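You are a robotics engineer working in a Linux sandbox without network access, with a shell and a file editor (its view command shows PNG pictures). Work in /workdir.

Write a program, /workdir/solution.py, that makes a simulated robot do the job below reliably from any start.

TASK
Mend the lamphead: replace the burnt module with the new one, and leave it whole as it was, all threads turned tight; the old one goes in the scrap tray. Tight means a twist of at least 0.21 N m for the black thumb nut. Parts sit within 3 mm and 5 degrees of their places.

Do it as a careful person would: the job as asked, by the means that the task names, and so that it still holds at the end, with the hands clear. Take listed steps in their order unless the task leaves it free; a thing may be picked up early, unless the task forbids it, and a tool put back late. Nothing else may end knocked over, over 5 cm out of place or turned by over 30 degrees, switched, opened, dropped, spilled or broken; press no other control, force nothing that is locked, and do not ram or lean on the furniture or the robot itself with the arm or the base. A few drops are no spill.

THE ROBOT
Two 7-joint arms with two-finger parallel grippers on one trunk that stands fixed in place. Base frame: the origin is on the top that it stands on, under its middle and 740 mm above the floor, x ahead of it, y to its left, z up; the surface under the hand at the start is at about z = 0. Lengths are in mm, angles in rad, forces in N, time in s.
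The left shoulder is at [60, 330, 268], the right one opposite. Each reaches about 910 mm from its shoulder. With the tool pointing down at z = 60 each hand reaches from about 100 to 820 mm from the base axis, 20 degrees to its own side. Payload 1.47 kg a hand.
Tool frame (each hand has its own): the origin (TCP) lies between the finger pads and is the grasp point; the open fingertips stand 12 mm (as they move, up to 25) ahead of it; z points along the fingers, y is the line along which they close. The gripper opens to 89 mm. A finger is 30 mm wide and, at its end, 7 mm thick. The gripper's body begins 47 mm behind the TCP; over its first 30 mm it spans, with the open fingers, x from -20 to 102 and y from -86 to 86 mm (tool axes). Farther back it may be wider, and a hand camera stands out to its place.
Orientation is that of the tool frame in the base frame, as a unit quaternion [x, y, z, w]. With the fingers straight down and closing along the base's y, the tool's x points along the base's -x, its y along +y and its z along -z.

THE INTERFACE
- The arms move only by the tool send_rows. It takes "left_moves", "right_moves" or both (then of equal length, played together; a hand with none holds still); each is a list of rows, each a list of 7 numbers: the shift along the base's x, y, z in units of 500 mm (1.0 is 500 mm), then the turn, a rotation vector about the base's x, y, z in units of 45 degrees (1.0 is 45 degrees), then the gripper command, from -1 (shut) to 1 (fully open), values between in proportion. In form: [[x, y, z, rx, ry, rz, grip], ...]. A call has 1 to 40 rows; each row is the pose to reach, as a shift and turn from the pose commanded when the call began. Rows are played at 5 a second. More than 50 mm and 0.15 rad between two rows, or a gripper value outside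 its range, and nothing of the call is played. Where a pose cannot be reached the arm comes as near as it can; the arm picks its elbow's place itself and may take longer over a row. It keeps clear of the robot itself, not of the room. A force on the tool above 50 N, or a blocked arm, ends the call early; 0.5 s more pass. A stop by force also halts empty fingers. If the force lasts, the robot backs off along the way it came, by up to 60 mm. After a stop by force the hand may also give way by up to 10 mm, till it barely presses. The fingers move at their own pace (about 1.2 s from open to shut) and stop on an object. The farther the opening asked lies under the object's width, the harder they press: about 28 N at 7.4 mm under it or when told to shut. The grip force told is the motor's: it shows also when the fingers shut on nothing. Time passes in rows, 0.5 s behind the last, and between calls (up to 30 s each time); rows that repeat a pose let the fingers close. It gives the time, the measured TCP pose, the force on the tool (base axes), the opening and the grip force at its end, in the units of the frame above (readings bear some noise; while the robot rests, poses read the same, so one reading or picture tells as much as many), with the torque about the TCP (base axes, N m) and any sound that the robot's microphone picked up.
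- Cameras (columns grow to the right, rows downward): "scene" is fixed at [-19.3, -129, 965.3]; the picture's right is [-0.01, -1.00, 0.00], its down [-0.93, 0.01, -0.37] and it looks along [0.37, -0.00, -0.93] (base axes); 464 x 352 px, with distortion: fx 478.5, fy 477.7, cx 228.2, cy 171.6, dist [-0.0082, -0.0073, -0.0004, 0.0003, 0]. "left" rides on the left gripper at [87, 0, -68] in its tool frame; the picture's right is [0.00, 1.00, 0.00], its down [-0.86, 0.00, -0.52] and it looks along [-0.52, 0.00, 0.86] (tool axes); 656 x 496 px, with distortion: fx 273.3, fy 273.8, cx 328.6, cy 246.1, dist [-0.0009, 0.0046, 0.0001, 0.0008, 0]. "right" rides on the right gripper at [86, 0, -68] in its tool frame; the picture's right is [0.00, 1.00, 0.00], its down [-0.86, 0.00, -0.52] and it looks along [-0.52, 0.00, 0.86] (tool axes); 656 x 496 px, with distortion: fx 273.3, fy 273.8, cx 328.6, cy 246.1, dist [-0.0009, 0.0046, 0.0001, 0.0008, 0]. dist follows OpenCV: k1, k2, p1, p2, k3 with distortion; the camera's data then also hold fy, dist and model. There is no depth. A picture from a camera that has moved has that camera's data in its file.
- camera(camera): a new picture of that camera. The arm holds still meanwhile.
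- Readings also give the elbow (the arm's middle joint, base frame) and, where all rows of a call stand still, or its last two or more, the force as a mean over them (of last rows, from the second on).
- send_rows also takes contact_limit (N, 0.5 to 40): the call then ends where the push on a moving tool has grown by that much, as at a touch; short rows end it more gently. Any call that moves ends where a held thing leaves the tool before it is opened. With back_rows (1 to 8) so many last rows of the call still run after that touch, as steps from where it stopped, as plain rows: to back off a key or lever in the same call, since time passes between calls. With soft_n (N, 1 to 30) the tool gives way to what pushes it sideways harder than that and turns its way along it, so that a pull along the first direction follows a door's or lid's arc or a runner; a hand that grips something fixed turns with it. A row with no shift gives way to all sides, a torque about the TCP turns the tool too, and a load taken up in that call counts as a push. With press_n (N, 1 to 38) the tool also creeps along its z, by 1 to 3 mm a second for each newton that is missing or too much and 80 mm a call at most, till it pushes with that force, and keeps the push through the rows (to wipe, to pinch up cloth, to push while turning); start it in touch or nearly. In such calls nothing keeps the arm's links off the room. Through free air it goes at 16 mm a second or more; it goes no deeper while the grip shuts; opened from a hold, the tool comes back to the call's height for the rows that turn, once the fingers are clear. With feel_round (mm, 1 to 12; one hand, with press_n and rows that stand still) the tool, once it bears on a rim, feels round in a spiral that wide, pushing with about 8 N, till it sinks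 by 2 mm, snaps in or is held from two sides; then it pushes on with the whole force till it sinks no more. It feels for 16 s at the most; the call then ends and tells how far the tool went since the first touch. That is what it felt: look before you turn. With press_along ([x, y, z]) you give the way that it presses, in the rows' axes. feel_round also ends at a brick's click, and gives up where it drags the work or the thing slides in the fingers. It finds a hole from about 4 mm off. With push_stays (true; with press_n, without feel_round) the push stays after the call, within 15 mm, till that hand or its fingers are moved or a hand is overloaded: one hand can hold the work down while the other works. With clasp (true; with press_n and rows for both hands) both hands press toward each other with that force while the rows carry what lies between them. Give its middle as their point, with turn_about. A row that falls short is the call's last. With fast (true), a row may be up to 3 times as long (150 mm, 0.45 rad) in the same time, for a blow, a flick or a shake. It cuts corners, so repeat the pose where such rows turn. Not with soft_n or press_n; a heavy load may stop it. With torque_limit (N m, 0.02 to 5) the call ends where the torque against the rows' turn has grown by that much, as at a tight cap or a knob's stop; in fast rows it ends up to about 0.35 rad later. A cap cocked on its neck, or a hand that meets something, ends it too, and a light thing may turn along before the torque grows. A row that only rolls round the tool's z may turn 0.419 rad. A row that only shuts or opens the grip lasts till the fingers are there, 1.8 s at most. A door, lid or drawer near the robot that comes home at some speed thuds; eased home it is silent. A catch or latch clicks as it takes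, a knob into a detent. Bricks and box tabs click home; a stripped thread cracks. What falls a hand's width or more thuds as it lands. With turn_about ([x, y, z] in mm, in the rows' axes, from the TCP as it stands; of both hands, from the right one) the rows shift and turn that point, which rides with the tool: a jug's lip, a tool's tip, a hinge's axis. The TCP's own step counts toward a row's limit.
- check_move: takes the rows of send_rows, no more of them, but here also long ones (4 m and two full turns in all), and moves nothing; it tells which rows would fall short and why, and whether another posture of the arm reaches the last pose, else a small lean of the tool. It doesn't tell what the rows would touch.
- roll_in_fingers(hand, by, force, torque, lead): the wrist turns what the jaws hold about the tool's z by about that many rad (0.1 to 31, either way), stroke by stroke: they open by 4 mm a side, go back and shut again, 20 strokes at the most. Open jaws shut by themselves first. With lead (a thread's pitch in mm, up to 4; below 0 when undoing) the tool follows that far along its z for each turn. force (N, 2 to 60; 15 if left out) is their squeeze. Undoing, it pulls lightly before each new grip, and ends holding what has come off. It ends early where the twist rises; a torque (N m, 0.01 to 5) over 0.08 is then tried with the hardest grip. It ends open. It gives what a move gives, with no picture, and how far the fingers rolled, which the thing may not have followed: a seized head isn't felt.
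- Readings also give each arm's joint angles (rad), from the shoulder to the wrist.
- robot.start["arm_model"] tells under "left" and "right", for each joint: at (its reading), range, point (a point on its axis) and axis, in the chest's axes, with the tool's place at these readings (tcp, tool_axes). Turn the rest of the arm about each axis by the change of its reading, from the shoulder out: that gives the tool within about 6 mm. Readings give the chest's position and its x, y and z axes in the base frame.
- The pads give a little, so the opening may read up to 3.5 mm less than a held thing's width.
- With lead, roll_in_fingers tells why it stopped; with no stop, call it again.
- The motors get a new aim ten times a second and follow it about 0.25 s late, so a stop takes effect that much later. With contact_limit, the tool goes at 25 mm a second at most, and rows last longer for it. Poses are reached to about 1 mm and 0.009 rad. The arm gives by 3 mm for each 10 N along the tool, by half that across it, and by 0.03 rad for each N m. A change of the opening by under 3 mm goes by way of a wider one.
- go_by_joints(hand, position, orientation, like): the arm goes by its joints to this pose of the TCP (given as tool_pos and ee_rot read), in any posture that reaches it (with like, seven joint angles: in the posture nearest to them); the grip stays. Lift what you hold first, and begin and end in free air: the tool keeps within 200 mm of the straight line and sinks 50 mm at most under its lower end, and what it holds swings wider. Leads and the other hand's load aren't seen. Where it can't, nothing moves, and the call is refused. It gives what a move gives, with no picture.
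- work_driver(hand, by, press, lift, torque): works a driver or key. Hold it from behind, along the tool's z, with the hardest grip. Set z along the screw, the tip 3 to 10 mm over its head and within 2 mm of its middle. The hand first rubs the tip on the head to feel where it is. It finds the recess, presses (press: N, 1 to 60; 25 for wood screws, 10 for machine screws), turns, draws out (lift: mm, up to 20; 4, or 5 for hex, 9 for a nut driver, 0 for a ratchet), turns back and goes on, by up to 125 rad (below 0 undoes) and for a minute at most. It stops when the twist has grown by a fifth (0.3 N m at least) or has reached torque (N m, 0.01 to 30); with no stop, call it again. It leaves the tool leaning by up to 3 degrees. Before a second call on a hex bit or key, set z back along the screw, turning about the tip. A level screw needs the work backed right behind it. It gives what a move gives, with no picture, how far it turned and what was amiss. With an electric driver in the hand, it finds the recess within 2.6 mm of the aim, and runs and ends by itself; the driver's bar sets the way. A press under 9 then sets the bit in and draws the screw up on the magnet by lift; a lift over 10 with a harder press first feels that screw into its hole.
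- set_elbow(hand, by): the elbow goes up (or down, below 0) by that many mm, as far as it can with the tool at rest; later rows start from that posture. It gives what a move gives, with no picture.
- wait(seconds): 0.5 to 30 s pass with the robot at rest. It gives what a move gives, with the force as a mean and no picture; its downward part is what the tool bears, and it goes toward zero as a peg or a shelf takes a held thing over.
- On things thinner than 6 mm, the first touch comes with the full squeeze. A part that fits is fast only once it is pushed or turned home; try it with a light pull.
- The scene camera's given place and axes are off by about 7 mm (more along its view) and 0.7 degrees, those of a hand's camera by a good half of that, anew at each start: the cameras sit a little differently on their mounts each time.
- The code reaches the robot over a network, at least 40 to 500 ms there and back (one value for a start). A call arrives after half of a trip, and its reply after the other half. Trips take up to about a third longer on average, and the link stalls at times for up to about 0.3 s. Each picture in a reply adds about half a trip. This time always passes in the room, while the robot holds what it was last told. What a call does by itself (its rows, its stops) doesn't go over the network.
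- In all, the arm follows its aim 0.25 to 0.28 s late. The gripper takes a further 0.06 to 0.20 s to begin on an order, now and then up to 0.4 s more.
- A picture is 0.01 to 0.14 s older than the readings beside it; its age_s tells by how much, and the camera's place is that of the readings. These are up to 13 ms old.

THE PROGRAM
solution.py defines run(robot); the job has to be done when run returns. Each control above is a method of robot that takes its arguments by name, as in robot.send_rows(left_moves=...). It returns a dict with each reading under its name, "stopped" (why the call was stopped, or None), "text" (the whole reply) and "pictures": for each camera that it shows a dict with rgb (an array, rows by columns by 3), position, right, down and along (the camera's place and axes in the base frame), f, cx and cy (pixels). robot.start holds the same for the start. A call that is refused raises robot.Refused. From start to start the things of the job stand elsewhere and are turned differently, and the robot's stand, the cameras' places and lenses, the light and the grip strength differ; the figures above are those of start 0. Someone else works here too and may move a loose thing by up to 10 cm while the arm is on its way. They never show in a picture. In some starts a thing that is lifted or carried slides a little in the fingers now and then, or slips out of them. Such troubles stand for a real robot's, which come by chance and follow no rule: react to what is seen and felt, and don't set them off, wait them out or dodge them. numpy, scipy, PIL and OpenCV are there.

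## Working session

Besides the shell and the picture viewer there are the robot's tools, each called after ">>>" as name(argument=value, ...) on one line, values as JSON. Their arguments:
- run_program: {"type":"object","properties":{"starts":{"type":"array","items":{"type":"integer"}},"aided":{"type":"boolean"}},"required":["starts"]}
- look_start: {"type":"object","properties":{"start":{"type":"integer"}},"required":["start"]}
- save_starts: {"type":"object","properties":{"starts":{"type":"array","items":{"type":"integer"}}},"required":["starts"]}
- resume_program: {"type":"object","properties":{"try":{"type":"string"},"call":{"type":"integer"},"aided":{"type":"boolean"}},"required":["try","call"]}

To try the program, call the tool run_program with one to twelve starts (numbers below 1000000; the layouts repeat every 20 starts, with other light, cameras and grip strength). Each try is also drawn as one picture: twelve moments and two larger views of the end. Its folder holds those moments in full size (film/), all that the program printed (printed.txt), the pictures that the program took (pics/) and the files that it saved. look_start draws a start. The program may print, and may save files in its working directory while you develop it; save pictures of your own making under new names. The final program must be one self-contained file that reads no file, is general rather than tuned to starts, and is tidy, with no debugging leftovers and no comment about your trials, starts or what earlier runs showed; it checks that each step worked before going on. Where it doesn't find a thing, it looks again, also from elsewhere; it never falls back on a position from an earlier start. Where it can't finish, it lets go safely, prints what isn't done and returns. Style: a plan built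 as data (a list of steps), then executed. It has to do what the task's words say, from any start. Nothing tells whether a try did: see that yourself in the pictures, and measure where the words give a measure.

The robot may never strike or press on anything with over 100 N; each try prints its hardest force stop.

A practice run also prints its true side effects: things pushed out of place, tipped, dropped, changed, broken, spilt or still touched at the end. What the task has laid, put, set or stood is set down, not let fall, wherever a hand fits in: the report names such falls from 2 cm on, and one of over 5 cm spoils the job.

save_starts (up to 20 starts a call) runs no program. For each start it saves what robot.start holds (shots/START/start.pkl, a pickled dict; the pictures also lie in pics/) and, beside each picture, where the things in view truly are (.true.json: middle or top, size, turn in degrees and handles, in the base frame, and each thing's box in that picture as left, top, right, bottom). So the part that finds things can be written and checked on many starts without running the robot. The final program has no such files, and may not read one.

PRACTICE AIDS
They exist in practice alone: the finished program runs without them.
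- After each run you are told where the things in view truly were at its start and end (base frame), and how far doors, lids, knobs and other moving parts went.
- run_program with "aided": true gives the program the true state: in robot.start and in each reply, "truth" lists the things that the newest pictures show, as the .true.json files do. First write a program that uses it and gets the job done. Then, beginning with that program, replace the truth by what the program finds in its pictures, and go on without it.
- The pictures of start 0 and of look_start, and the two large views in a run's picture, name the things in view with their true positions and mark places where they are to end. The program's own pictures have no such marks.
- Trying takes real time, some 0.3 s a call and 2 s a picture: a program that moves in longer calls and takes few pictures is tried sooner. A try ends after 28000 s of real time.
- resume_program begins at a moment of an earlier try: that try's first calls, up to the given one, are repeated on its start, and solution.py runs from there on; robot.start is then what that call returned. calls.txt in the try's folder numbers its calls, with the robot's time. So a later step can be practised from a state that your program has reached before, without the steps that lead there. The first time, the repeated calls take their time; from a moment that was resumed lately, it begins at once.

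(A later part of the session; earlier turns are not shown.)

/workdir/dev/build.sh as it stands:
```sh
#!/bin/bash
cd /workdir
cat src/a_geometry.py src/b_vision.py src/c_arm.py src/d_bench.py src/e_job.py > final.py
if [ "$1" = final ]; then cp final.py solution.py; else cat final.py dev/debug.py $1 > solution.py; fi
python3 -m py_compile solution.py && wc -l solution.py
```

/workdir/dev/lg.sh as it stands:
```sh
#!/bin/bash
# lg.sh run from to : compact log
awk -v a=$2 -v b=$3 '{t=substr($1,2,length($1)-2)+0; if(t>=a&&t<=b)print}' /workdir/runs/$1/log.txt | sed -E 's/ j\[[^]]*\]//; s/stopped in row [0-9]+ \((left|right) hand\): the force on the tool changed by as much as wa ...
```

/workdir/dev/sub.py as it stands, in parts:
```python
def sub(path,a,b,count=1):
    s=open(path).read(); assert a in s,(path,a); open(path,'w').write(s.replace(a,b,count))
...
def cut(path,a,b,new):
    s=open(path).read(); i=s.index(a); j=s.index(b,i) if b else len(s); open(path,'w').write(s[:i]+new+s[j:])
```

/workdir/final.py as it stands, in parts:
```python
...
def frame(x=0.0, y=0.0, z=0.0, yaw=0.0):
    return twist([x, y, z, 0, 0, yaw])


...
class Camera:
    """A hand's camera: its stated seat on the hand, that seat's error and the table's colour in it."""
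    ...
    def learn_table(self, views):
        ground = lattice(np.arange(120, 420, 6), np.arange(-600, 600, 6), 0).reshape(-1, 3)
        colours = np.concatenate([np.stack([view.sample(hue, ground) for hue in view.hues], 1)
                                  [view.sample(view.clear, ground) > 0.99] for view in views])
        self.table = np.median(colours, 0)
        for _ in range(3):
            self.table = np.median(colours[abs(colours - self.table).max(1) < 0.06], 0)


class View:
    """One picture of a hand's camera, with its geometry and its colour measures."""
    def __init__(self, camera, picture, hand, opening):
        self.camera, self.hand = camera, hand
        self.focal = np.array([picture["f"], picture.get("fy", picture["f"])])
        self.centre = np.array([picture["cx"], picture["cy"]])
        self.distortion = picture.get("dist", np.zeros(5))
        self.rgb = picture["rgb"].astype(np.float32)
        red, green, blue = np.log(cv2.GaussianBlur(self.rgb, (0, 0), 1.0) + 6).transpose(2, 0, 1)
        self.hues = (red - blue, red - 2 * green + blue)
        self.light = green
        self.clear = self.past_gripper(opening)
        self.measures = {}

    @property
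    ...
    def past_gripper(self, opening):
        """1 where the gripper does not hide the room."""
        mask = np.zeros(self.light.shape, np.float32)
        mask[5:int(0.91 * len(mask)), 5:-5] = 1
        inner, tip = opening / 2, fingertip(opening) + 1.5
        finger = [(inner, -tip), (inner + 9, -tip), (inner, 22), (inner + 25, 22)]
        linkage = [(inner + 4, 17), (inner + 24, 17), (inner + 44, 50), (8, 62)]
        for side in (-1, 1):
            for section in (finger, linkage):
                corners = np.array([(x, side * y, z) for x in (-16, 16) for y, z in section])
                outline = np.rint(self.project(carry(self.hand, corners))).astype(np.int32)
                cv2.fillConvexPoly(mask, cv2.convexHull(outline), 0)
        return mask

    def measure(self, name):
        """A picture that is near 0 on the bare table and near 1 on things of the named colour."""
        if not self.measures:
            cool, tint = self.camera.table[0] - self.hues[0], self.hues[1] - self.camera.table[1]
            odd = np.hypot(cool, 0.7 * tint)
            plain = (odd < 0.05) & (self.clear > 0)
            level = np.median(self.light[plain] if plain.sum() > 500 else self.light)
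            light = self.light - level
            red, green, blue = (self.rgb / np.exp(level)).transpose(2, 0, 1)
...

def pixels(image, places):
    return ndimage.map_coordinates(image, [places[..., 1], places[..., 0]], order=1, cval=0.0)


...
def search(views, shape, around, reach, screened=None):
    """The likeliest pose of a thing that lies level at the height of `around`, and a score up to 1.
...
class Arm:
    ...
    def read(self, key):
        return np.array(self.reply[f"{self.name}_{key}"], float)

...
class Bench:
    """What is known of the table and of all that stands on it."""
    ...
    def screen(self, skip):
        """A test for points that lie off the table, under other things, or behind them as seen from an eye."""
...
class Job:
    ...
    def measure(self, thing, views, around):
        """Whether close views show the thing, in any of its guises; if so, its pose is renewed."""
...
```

```bash
cd /workdir; cat dev/t11.py | head -30; cat dev/sub.py; cat > dev/mem.py <<'EOF'
import sys, pickle, resource, time, cv2, numpy as np
sys.path.insert(0, "/workdir")
import importlib.util
spec = importlib.util.spec_from_file_location("f", sys.argv[1]); f = importlib.util.module_from_spec(spec); sys.modules["f"] = f; spec.loader.exec_module(f)
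def rss(): return resource.getrusage(resource.RUSAGE_SELF).ru_maxrss // 1024
print("base", rss())
def load(run, n):
    d = pickle.load(open(f"/workdir/runs/{run}/v{n:03d}.pkl", "rb"))
    pic = dict(d["picture"]); pic["rgb"] = cv2.imdecode(pic["rgb"], -1)
    return f.View(f.Camera(**d["camera"]), pic, d["hand"], d["opening"])
t = time.process_time()
views = [load("023_start43", n) for n in range(9, 21)]
out = {}
for v in views: v.measure("purple"); v.measure("table")
print("12 views", rss(), time.process_time() - t)
b = f.Bench()
print(f.search(views[:8], f.HOOD, f.frame(350, 0, 79, -1.57), 620), f.search(views[:8], f.MODULE, f.frame(350, 0, 0, -1.57), 620, b.screen([]))[1], rss(), time.process_time() - t)
print({k: round(float(views[3].measure(k).sum()), 1) for k in "table warm yellow diodes scorched purple odd red copper glass metal white hollow dark".split() + ["not red"]})
EOF
python3 dev/mem.py final.py
```

```text
import sys
__name__='x'
exec(open('/workdir/dev/t10.py').read())
exec("def lv"+open('/workdir/dev/vt.py').read().split("def lv")[1])
exec("def draw"+open('/workdir/dev/vt.py').read().split("def draw")[1].split("def lv")[0])
def P(p): return f"({p[0,3]:.1f},{p[1,3]:.1f},{p[2,3]:.1f} y{np.degrees(yaw_of(p)):.1f})"
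def sub(path,a,b,count=1):
    s=open(path).read(); assert a in s,(path,a); open(path,'w').write(s.replace(a,b,count))
G,V,A,B,J,D=['/workdir/'+p for p in ('src/a_geometry.py','src/b_vision.py','src/c_arm.py','src/d_bench.py','src/e_job.py','dev/debug.py')]
def cut(path,a,b,new):
    s=open(path).read(); i=s.index(a); j=s.index(b,i) if b else len(s); open(path,'w').write(s[:i]+new+s[j:])
base 93
12 views 467 0.399290814
(array([[ 1.42857094e-03,  9.99998980e-01,  0.00000000e+00,
         2.99000000e+02],
       [-9.99998980e-01,  1.42857094e-03,  0.00000000e+00,
         4.80000000e+01],
       [ 0.00000000e+00,  0.00000000e+00,  1.00000000e+00,
         7.90000000e+01],
       [ 0.00000000e+00,  0.00000000e+00,  0.00000000e+00,
         1.00000000e+00]]), np.float32(0.66557163)) 0.80604994 503 3.096148702
{'table': 163398.0, 'warm': 188508.0, 'yellow': -191491.9, 'diodes': -24970.1, 'scorched': 45622.7, 'purple': 4814.0, 'odd': 200066.4, 'red': -38070.2, 'copper': -33250.6, 'glass': 114198.2, 'metal': 94311.9, 'white': 12188.4, 'hollow': 66063.3, 'dark': 41031.0, 'not red': 287077.5}
```

```bash
cd /workdir; python3 - <<'EOF'
exec(open('dev/sub.py').read())
sub(V,'''        self.rgb = picture["rgb"].astype(np.float32)
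        red, green, blue = np.log(cv2.GaussianBlur(self.rgb, (0, 0), 1.0) + 6).transpose(2, 0, 1)
        self.hues = (red - blue, red - 2 * green + blue)
        self.light = green
        self.clear = self.past_gripper(opening)
        self.measures = {}
''','''        self.rgb = picture["rgb"]
        self.clear = self.past_gripper(opening)
        self.measures = {}
''')
sub(V,'''        mask = np.zeros(self.light.shape, np.float32)
''','''        mask = np.zeros(self.rgb.shape[:2], np.float32)
''')
sub(V,'''for hue in view.hues], 1)''','''for hue in view.tones()[:2]], 1)''')
cut(V,'''    def measure(self, name):''','''def pixels(''','''    def tones(self):
        """Two hues and the brightness, all on a logarithmic scale."""
        red, green, blue = np.log(cv2.GaussianBlur(self.rgb.astype(np.float32), (0, 0), 1.0) + 6).transpose(2, 0, 1)
        return red - blue, red - 2 * green + blue, green

    def measure(self, name):
        """A picture that is near 0 on the bare table and near 1 on things of the named colour."""
        if name not in self.measures:
            warm, tint, light = self.tones()
            cool, tint = self.camera.table[0] - warm, tint - self.camera.table[1]
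            odd = np.hypot(cool, 0.7 * tint)
            plain = (odd < 0.05) & (self.clear > 0)
            level = np.median(light[plain] if plain.sum() > 500 else light)
            light = light - level
            red, green, blue = (self.rgb / np.exp(level)).transpose(2, 0, 1)
            warmth = np.exp(self.camera.table[0] / 2)
            table, smooth = (odd < 0.055) & (light > -0.8), cv2.GaussianBlur(tint, (0, 0), 1.2)
            recipes = {
                "table": lambda: table,
                "warm": lambda: table | (cool < -0.3),
                "yellow": lambda: -smooth / 0.2,
                "diodes": lambda: cv2.morphologyEx(np.clip(-smooth / 0.2, -0.3, 1.0), cv2.MORPH_CLOSE, np.ones((7, 7))),
                "scorched": lambda: np.clip(np.minimum(smooth / 0.1, 4 - smooth / 0.1), -0.3, 1.0),
                "purple": lambda: (blue - green + 0.15) / 0.75,
                "odd": lambda: np.minimum(odd / 0.18, 1.2),
                "red": lambda: np.minimum(-cool / 0.7, tint),
                "not red": lambda: 1 - tint,
                "copper": lambda: np.clip(-cool / 0.4, -0.5, 1.2),
                "glass": lambda: np.clip(cool / 0.09, -0.5, 1.0),
                "metal": lambda: np.clip(cool / 0.32, -0.5, 1.0),
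                "white": lambda: np.clip(np.minimum(light / 0.35, odd / 0.12), -0.3, 1.2),
                "hollow": lambda: -light / 1.2,
                "dark": lambda: 1.15 - (red - 0.5 * blue) / (warmth - 0.5 / warmth) * 1.3,
            }
            self.measures[name] = recipes[name]().astype(np.float32)
        return self.measures[name]


''')
EOF
grep -n "\.hues\|\.light\b" src/*.py dev/debug.py; dev/build.sh; python3 dev/mem.py final.py
```

```text
1597 solution.py
base 93
12 views 170 0.44792249299999987
(array([[ 1.42857094e-03,  9.99998980e-01,  0.00000000e+00,
         2.99000000e+02],
       [-9.99998980e-01,  1.42857094e-03,  0.00000000e+00,
         4.80000000e+01],
       [ 0.00000000e+00,  0.00000000e+00,  1.00000000e+00,
         7.90000000e+01],
       [ 0.00000000e+00,  0.00000000e+00,  0.00000000e+00,
         1.00000000e+00]]), np.float32(0.66557163)) 0.80604994 219 4.300824746
{'table': 163398.0, 'warm': 188508.0, 'yellow': -191491.9, 'diodes': -24970.1, 'scorched': 45622.7, 'purple': 4814.0, 'odd': 200066.4, 'red': -38070.2, 'copper': -33250.6, 'glass': 114198.2, 'metal': 94311.9, 'white': 12188.4, 'hollow': 66063.3, 'dark': 41031.0, 'not red': 287077.5}
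```

>>> run_program(starts=[46,48])

```text
start 46: the program ran to its end; ended at 1427 s after 702 calls; force stops 0; side effects: none; picture: runs/027_start46/film.png
truly, at the start (base frame, mm): module middle [250.0, -156.0, 51.0], turned -90.0 degrees; module middle [250.0, -200.0, 51.0], turned -90.0 degrees; module middle [439.0, -316.0, 6.0], turned 57.0 degrees; reflector block middle [250.0, -200.0, 64.0], turned -90.0 degrees; lens plate middle [250.0, -200.0, 77.0], turned -90.0 degrees; lamp hood middle [250.0, -200.0, 84.0], turned -90.0 degrees; black thumb nut middle [250.0, -120.0, 99.0], turned -90.0 degrees; black thumb nut middle [250.0, -280.0, 99.0], turned -90.0 degrees; burnt module middle [250.0, -244.0, 51.0], turned -90.0 degrees; scrap top [370.0, 70.0, 4.0], turned -90.0 degrees; scrap tray middle [370.0, 70.0, 15.0], turned -90.0 degrees; lamphead leaflet middle [593.0, -252.0, 133.0], turned -90.0 degrees
truly, at the end (base frame, mm): module middle [250.0, -156.0, 51.0], turned -90.0 degrees; module middle [250.0, -200.0, 51.0], turned -90.0 degrees; module middle [250.0, -244.0, 51.0], turned 90.0 degrees; reflector block middle [250.0, -199.0, 64.0], turned -90.0 degrees; lens plate middle [250.0, -200.0, 77.0], turned -90.0 degrees; lamp hood middle [251.0, -199.0, 85.0], turned -90.0 degrees; black thumb nut middle [420.0, -529.0, 9.0], turned 66.0 degrees; black thumb nut middle [340.0, -389.0, 9.0], turned 75.0 degrees; burnt module middle [372.0, 72.0, 10.0], turned -132.0 degrees; scrap top [370.0, 70.0, 4.0], turned -90.0 degrees; strap clamp middle [329.0, 745.0, 5.0], turned 0.0 degrees; strap clamp middle [329.0, 800.0, 5.0], turned 0.0 degrees; brass thumb nut middle [230.0, 790.0, 9.0], turned -90.0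 degrees
[900] screw the first nut on: the first nut slipped out of the fingers
[994] screw the first nut on: the first nut has slid in the fingers
[1058] screw the first nut on: the fingers shut to 15 mm, not on the first nut
[1060] free the hands: the right hand fell short of its goal
[1203] screw the first nut on: the right hand cannot get at the first nut
Not done: screw the first nut on; screw the second nut on; check that the first nut is tight; check that the second nut is tight; look the lamphead over; move the hands clear

start 48: the program ran to its end; ended at 1025 s after 316 calls; force stops 1, the hardest at 50 N; side effects: none; picture: runs/027_start48/film.png
truly, at the start (base frame, mm): module middle [200.0, -106.0, 51.0], turned -90.0 degrees; module middle [200.0, -150.0, 51.0], turned -90.0 degrees; module middle [296.0, -101.0, 6.0], turned 37.0 degrees; reflector block middle [200.0, -150.0, 64.0], turned -90.0 degrees; lens plate middle [200.0, -150.0, 77.0], turned -90.0 degrees; lamp hood middle [200.0, -150.0, 84.0], turned -90.0 degrees; black thumb nut middle [200.0, -70.0, 99.0], turned -90.0 degrees; black thumb nut middle [200.0, -230.0, 99.0], turned -90.0 degrees; burnt module middle [200.0, -194.0, 51.0], turned -90.0 degrees; scrap top [320.0, 120.0, 4.0], turned -90.0 degrees; lamphead leaflet middle [527.0, -86.0, 133.0], turned -89.0 degrees; scrap tray middle [320.0, 120.0, 15.0], turned -90.0 degrees
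truly, at the end (base frame, mm): module middle [200.0, -106.0, 51.0], turned -90.0 degrees; module middle [200.0, -150.0, 51.0], turned -90.0 degrees; module middle [296.0, -101.0, 6.0], turned 37.0 degrees; reflector block middle [200.0, -150.0, 64.0], turned -90.0 degrees; lens plate middle [200.0, -150.0, 77.0], turned -90.0 degrees; lamp hood middle [304.0, -510.0, 6.0], turned 121.0 degrees; black thumb nut middle [400.0, -448.0, 9.0], turned 16.0 degrees; black thumb nut middle [320.0, -311.0, 9.0], turned -135.0 degrees; burnt module middle [200.0, -194.0, 51.0], turned -90.0 degrees; scrap top [320.0, 120.0, 4.0], turned -90.0 degrees; strap clamp middle [279.0, 795.0, 5.0], turned 0.0 degrees
[641] take the lens plate off: the lens plate slipped out of the fingers
[901] take the lens plate off: the fingers shut to 11 mm, not on the lens plate
[1014] take the lens plate off: neither hand can get at the lens plate
Not done: take the lens plate off; take the reflector off; tell which module is burnt; put the burnt module in the scrap tray; set the new module in; put the reflector back; put the lens plate back; put the hood back; screw the first nut on; screw the second nut on; check that the first nut is tight; check that the second nut is tight; look the lamphead over; move the hands clear
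```

View /workdir/runs/026_start48/film.png

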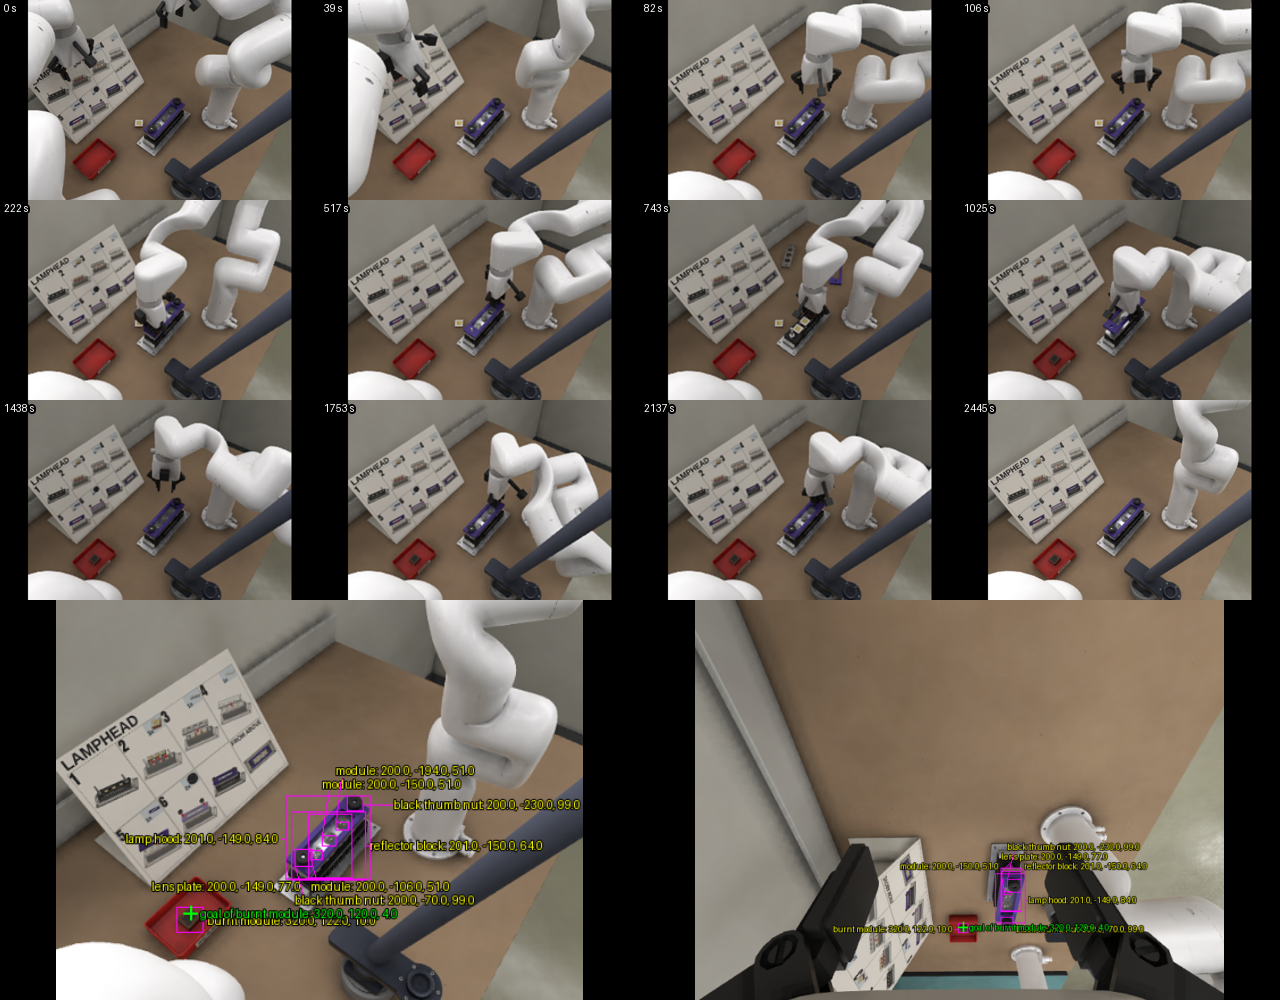

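```bash
cd /workdir; dev/lg.sh 027_start48 625 1030 175 | grep -v -E "^\[[0-9]+\] (search|refine)" | head -150
```

```text
[632] move (200,-149.9,106.3 y-90.0) -> None  @(200.2,-150.5,106.5 y-90.3 l0.3,-0.2) op73.9 F[0, 0.6, 1]
[633] move (200,-149.9,103.3 y-90.0) -> None  @(200.7,-149.9,103.3 y-89.8 l-0.5,-0.2) op73.9 F[-0.4, 0.7, -0.1]
[634] move (200.1,-149.9,103.3 y-90.0 l-0.1,-0.0) -> None  @(199.4,-149.8,102.9 y-89.8 l-0.1,0.2) op73.9 F[-0.9, -0.8, -0.2]
[636] move (200,-149.9,83.3 y-90.0) -> None  @(199.8,-149.4,83.3 y-89.8 l0.2,-0.2) op73.9 F[0.6, 0.8, 0]
[638] set_fingers 0 -> None  @(199.9,-149.4,83.4 y-89.8 l0.3,-0.2) op49.8 F[-0.4, -2.7, 4.1]
[641] move (199.9,-149.4,125.4 y-89.8 l0.3,-0.2) -> TROUBLE  @(200,-149.6,125.6 y-89.8 l0.4,-0.1) op0.2 F[-0.6, 0, 0.7]
[641] !!!!! take the lens plate off the lens plate slipped out of the fingers
[641]    slip at (200,-149.6,125.6 y-89.8 l0.4,-0.1) 0.2 stopped in row 10 (hand): the held thing left the tool; the commanded pose is now the measured one []
[641]    lost lens plate (200.1,-150.1,112.2 y-89.8 l0.1,0.1)
[641] ===== free the hands
[643] set_fingers 46 -> None  @(200,-149.7,125.4 y-89.8 l0.4,-0.1) op46.3 F[0.1, -0.2, -0.8]
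[646] move (200,-149.7,150.4 y-89.8 l0.4,-0.1) -> None  @(200,-150.3,150.3 y-89.8 l0.4,-0.1) op46.3 F[0.6, 0.7, -0.5]
[646] ===== take the lens plate off
[653] move (201,-118.8,170.0 y-175.8) -> None  @(201.5,-118.5,169.9 y-175.5 l0.3,-0.1) op88.9 F[-0.6, 0, -0.1]
[653] look 24 (201.5,-118.5,169.9 y-175.5 l0.3,-0.1)
[665] move (267.3,-133.9,195.0 y-6.7) -> None  @(267.1,-133.2,195.2 y-7.1 l-0.2,0.1) op88.9 F[0.4, 0.1, -0.1]
[665] look 25 (267.1,-133.2,195.2 y-7.1 l-0.2,0.1)
[673] move (223.8,-147.7,195.0 y-138.3) -> None  @(223.6,-148,195.6 y-138.1) op88.9 F[0.1, -0.6, 0.6]
[673] look 26 (223.6,-148,195.6 y-138.1)
[680] move (224.7,-113.5,195.0 y135.4) -> None  @(224.3,-113.3,194.2 y135.6 l-0.1,0.1) op88.9 F[-0.6, 0.2, -1.1]
[680] look 27 (224.3,-113.3,194.2 y135.6 l-0.1,0.1)
[680] measure . lens plate [view25 view26 view27] (234.8,-139.5,65.0 y-90.2) -> False (200.1,-150.1,112.2 y-89.8 l0.1,0.1)glass
[694] move (247.4,-129.7,220.0 y-30.5) -> None  @(247.9,-129.1,219.9 y-30.9) op88.9 F[0, 0, -0.3]
[694] look 28 (247.9,-129.1,219.9 y-30.9)
[703] move (193.2,-124.2,225.0 y-129.2) -> None  @(192.9,-125.7,225.4 y-128.8 l-0.1,0.2) op88.9 F[0.9, 0, 0]
[703] look 29 (192.9,-125.7,225.4 y-128.8 l-0.1,0.2)
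[710] move (188.6,-90.4,225.0 y144.8) -> None  @(189.2,-90.1,224.1 y144.6 l0.1,0.1) op88.9 F[-0.2, 0, -0.2]
[710] look 30 (189.2,-90.1,224.1 y144.6 l0.1,0.1)
[722] move (231.5,-115.8,225.0 y-26.1) -> None  @(231.3,-115.5,225.4 y-26.1 l0.2,-0.2) op88.9 F[-0.4, 0, -0.2]
[722] look 31 (231.3,-115.5,225.4 y-26.1 l0.2,-0.2)
[722] measure . lens plate [view29 view30 view31] (188.8,-135.5,95.0 y-90.2) -> False (200.1,-150.1,112.2 y-89.8 l0.1,0.1)glass
[731] move (208.6,-135.1,260.0 y-133.6) -> None  @(209,-134.8,260.6 y-133.5 l-0.1,-0.3) op88.9 F[1.1, 0.2, -0.5]
[731] look 32 (209,-134.8,260.6 y-133.5 l-0.1,-0.3)
[744] move (329.2,-369.4,225.0 y74.3) -> None  @(328.7,-369.3,224.7 y74.4 l0.1,0.2) op88.9 F[-0.3, 0.5, 0.3]
[744] look 33 (328.7,-369.3,224.7 y74.4 l0.1,0.2)
[756] move (319.7,-418.3,225.0 y-96.2) -> None  @(319.9,-418.9,225.0 y-96.6 l-0.1,0.2) op88.9 F[-0.2, 0.1, -0.1]
[756] look 34 (319.9,-418.9,225.0 y-96.6 l-0.1,0.2)
[764] move (298.8,-385.2,225.0 y160.7) -> None  @(298.8,-385.1,225.0 y160.8 l0.3,-0.2) op88.9 F[-0.1, -0.3, 0.2]
[764] look 35 (298.8,-385.1,225.0 y160.8 l0.3,-0.2)
[764] measure . lens plate [view33 view34 view35] (272.8,-381.5,95.0 y-60.3) -> False (200.1,-150.1,112.2 y-89.8 l0.1,0.1)glass
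[772] move (206.8,-100.9,260.0 y139.9) -> None  @(206.5,-100.2,260.3 y140.2 l-0.3,-0.2) op88.9 F[-0.2, 0.5, -0.4]
[772] look 36 (206.5,-100.2,260.3 y140.2 l-0.3,-0.2)
[784] move (439.7,-21.7,195.0 y-40.6) -> None  @(440.4,-21.5,194.5 y-40.9 l-0.2,0.4) op88.9 F[-0.6, 0.4, 0.4]
[784] look 37 (440.4,-21.5,194.5 y-40.9 l-0.2,0.4)
[791] move (400.6,-20.2,195.0 y-143.8) -> None  @(400.1,-21.4,195.3 y-143.6 l0.1,-0.1) op88.9 F[-0.5, -1, 0.8]
[791] look 38 (400.1,-21.4,195.3 y-143.6 l0.1,-0.1)
[798] move (404.6,13.6,195.0 y130.2) -> None  @(404.6,13.8,194.8 y130.2 l0.2,-0.2) op88.9 F[0.4, -0.3, 0]
[798] look 39 (404.6,13.8,194.8 y130.2 l0.2,-0.2)
[798] measure . lens plate [view37 view38 view39] (420.8,-5.5,65.0 y-90.2) -> False (200.1,-150.1,112.2 y-89.8 l0.1,0.1)glass
[812] move (247.4,-129.7,300.0 y-30.5) -> None  @(247.7,-129.6,299.9 y-30.9 l0,0.3) op88.9 F[1, 0.8, 0.4]
[812] look 40 (247.7,-129.6,299.9 y-30.9 l0,0.3)
[828] move (275,-447.7,195.0 y145.0) -> None  @(275.3,-448.4,194.4 y145.2 l-0.2,-0.3) op88.9 F[0.6, 0, 0.2]
[828] look 41 (275.3,-448.4,194.4 y145.2 l-0.2,-0.3)
[834] move (308.5,-440.7,195.0 y58.8) -> None  @(307.8,-439.7,196.2 y58.9 l0.2,0.1) op88.9 F[0.2, -0.2, 0.3]
[834] look 42 (307.8,-439.7,196.2 y58.9 l0.2,0.1)
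[846] move (286.2,-485.3,195.0 y-111.9) -> None  @(285.7,-485.7,194.5 y-112.2 l-0.1,0.1) op88.9 F[-0.5, 0, 0.2]
[846] look 43 (285.7,-485.7,194.5 y-112.2 l-0.1,0.1)
[846] measure . lens plate [view41 view42 view43] (258.8,-441.5,65.0 y-60.3) -> False (200.1,-150.1,112.2 y-89.8 l0.1,0.1)glass
[856] move (208.6,-135.1,300.0 y-133.6) -> None  @(209,-134.7,300.1 y-133.6 l-0.3,-0.0) op88.9 F[0.6, 0.3, 0.1]
[856] look 44 (209,-134.7,300.1 y-133.6 l-0.3,-0.0)
[868] move (313.9,-428,195.0 y61.4) -> None  @(314.4,-427.8,194.8 y61.8 l0.2,-0.3) op88.9 F[-1.3, 0, 0.3]
[868] look 45 (314.4,-427.8,194.8 y61.8 l0.2,-0.3)
[880] move (293.8,-473.6,195.0 y-109.0) -> None  @(292.8,-473.7,194.9 y-109.3 l-0.1,0.2) op88.9 F[0.8, 0.4, -0.8]
[880] look 46 (292.8,-473.7,194.9 y-109.3 l-0.1,0.2)
[887] move (280.7,-436.7,195.0 y147.9) -> None  @(281.1,-437.1,194.7 y148.0 l0.1,-0.1) op88.9 F[-0.3, -0.4, -0.4]
[887] look 47 (281.1,-437.1,194.7 y148.0 l0.1,-0.1)
[887] measure . lens plate [view45 view46 view47] (280.8,-439.5,65.0 y-64.5) -> True (280.5,-514,9.4 y-60.9 l0.5,-5.0)glass
[893] move (279.3,-512.3,74.6 y119.1 l-0.5,5.0) -> None  @(279.5,-511.8,75.3 y119.3 l-0.5,5.2) op72.3 F[-0.1, 0.3, 0.5]
[895] move (279.3,-512.3,54.6 y119.1 l-0.5,5.0) -> None  @(279.8,-512.1,54.4 y119.3 l-0.5,5.0) op72.3 F[0.1, -0.9, -0.3]
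[897] move (279.3,-512.3,32.6 y119.1 l-0.5,5.0) -> None  @(279,-512.3,33.0 y118.8 l-0.5,5.1) op72.3 F[-0.6, 0.5, -0.7]
[899] set_fingers 0 -> None  @(279,-512.2,33.2 y118.8 l-0.5,5.1) op10.9 F[-1.6, 0.9, 4.8]
[901] set_fingers 66 -> None  @(279,-512.3,34.5 y118.9 l-0.4,4.8) op66.4 F[0.1, 0.2, 0.9]
[901] !!!!! take the lens plate off the fingers shut to 11 mm, not on the lens plate
[901] ===== free the hands
[904] move (279,-512.3,59.5 y118.9 l-0.4,4.8) -> None  @(278.9,-512.1,57.8 y118.9 l-0.4,4.8) op66.4 F[1, -0.4, -0.5]
[904] ===== take the lens plate off
[910] move (301.5,-500.4,170.0 y32.9) -> None  @(301.7,-499.7,169.9 y32.9 l-0.3,-0.0) op88.7 F[0.5, -0.5, 1.1]
[910] look 48 (301.7,-499.7,169.9 y32.9 l-0.3,-0.0)
[925] move (278.3,-532.8,165.0 y-120.7) -> None  @(278.2,-533.4,165.2 y-120.9 l0.1,0.1) op88.7 F[-0.3, -0.8, 0.7]
[925] look 49 (278.2,-533.4,165.2 y-120.9 l0.1,0.1)
[932] move (273.1,-494,165.0 y136.1) -> None  @(272.7,-494.2,165.3 y136.2 l0.3,-0.1) op88.7 F[0.3, 0.1, 0.1]
[932] look 50 (272.7,-494.2,165.3 y136.2 l0.3,-0.1)
[938] move (307.3,-492.3,165.0 y49.8) -> None  @(307.3,-492.4,164.8 y49.9 l-0.1,0.2) op88.7 F[0, 0.8, 0.1]
[938] look 51 (307.3,-492.4,164.8 y49.9 l-0.1,0.2)
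[938] measure . lens plate [view49 view50 view51] (291.1,-511.4,35.0 y-57.0) -> False (280.5,-514,9.4 y-60.9 l0.5,-5.0)glass
[952] move (267,-535.1,220.0 y-122.4) -> None  @(267.2,-534.9,219.6 y-122.8 l0.1,0.1) op88.7 F[1.5, -0.3, 0.8]
[952] look 52 (267.2,-534.9,219.6 y-122.8 l0.1,0.1)
[963] move (185.4,-746.8,165.0 y100.7) -> None  @(184.9,-746.8,165.4 y101.0 l-0.3,-0.1) op88.7 F[-0.7, 0, -0.6]
[963] look 53 (184.9,-746.8,165.4 y101.0 l-0.3,-0.1)
[969] move (214.2,-765,165.0 y14.8) -> None  @(214.4,-765.2,164.9 y14.7 l0.2,-0.0) op88.7 F[-0.2, -0.3, 0.5]
[969] look 54 (214.4,-765.2,164.9 y14.7 l0.2,-0.0)
[981] move (167.1,-781.4,165.0 y-156.2) -> None  @(167.3,-781.8,165.4 y-156.3 l-0.1,0.1) op88.7 F[0.1, 0.3, -1]
[981] look 55 (167.3,-781.8,165.4 y-156.3 l-0.1,0.1)
[981] measure . lens plate [view53 view54 view55] (95.1,-771.4,35.0 y-1.4) -> False (280.5,-514,9.4 y-60.9 l0.5,-5.0)glass
[988] move (263,-496.2,260.0 y134.4) -> None  @(263.1,-495.2,260.3 y134.8 l0.1,0.0) op88.7 F[0.9, 0.3, -0.5]
[988] look 56 (263.1,-495.2,260.3 y134.8 l0.1,0.0)
[995] move (423.1,-262.4,225.0 y94.7) -> None  @(423.3,-262.2,225.3 y94.6 l-0.1,-0.2) op88.7 F[-0.1, -0.3, -0.1]
[995] look 57 (423.3,-262.2,225.3 y94.6 l-0.1,-0.2)
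[1007] move (431.2,-311.6,225.0 y-75.9) -> None  @(430.7,-311.9,223.5 y-76.1 l-0.1,-0.1) op88.7 F[0.6, 0.5, 1]
[1007] look 58 (430.7,-311.9,223.5 y-76.1 l-0.1,-0.1)
[1014] move (400.1,-287.8,225.0 y-179.1) -> None  @(400.5,-287.8,225.4 y-179.0 l0,0.3) op88.7 F[0.3, 0.5, -0.5]
[1014] look 59 (400.5,-287.8,225.4 y-179.0 l0,0.3)
[1014] measure . lens plate [view57 view58 view59] (425.1,-287.4,95.0 y-86.8) -> True (213.9,-182.1,1.3 y-89.1 l-10.9,-1.0)glass
[1014] !!!!! take the lens plate off neither hand can get at the lens plate
[1014] ===== free the hands
[1014] ===== take the lens plate off
[1014] !!!!! take the lens plate off neither hand can get at the lens plate
[1014] ===== free the hands
[1014] ===== take the lens plate off
[1014] !!!!! take the lens plate off neither hand can get at the lens plate
[1014] ===== free the hands
[1014] ===== take the lens plate off
[1014] !!!!! take the lens plate off neither hand can get at the lens plate
[1014] ===== free the hands
[1014] ===== let go
[1025] move (330,-600,380.0 y90.0) -> None  @(329,-600.5,380.1 y89.8 l-0.1,-0.1) op72.1 F[0.2, 0, -0.3]
```

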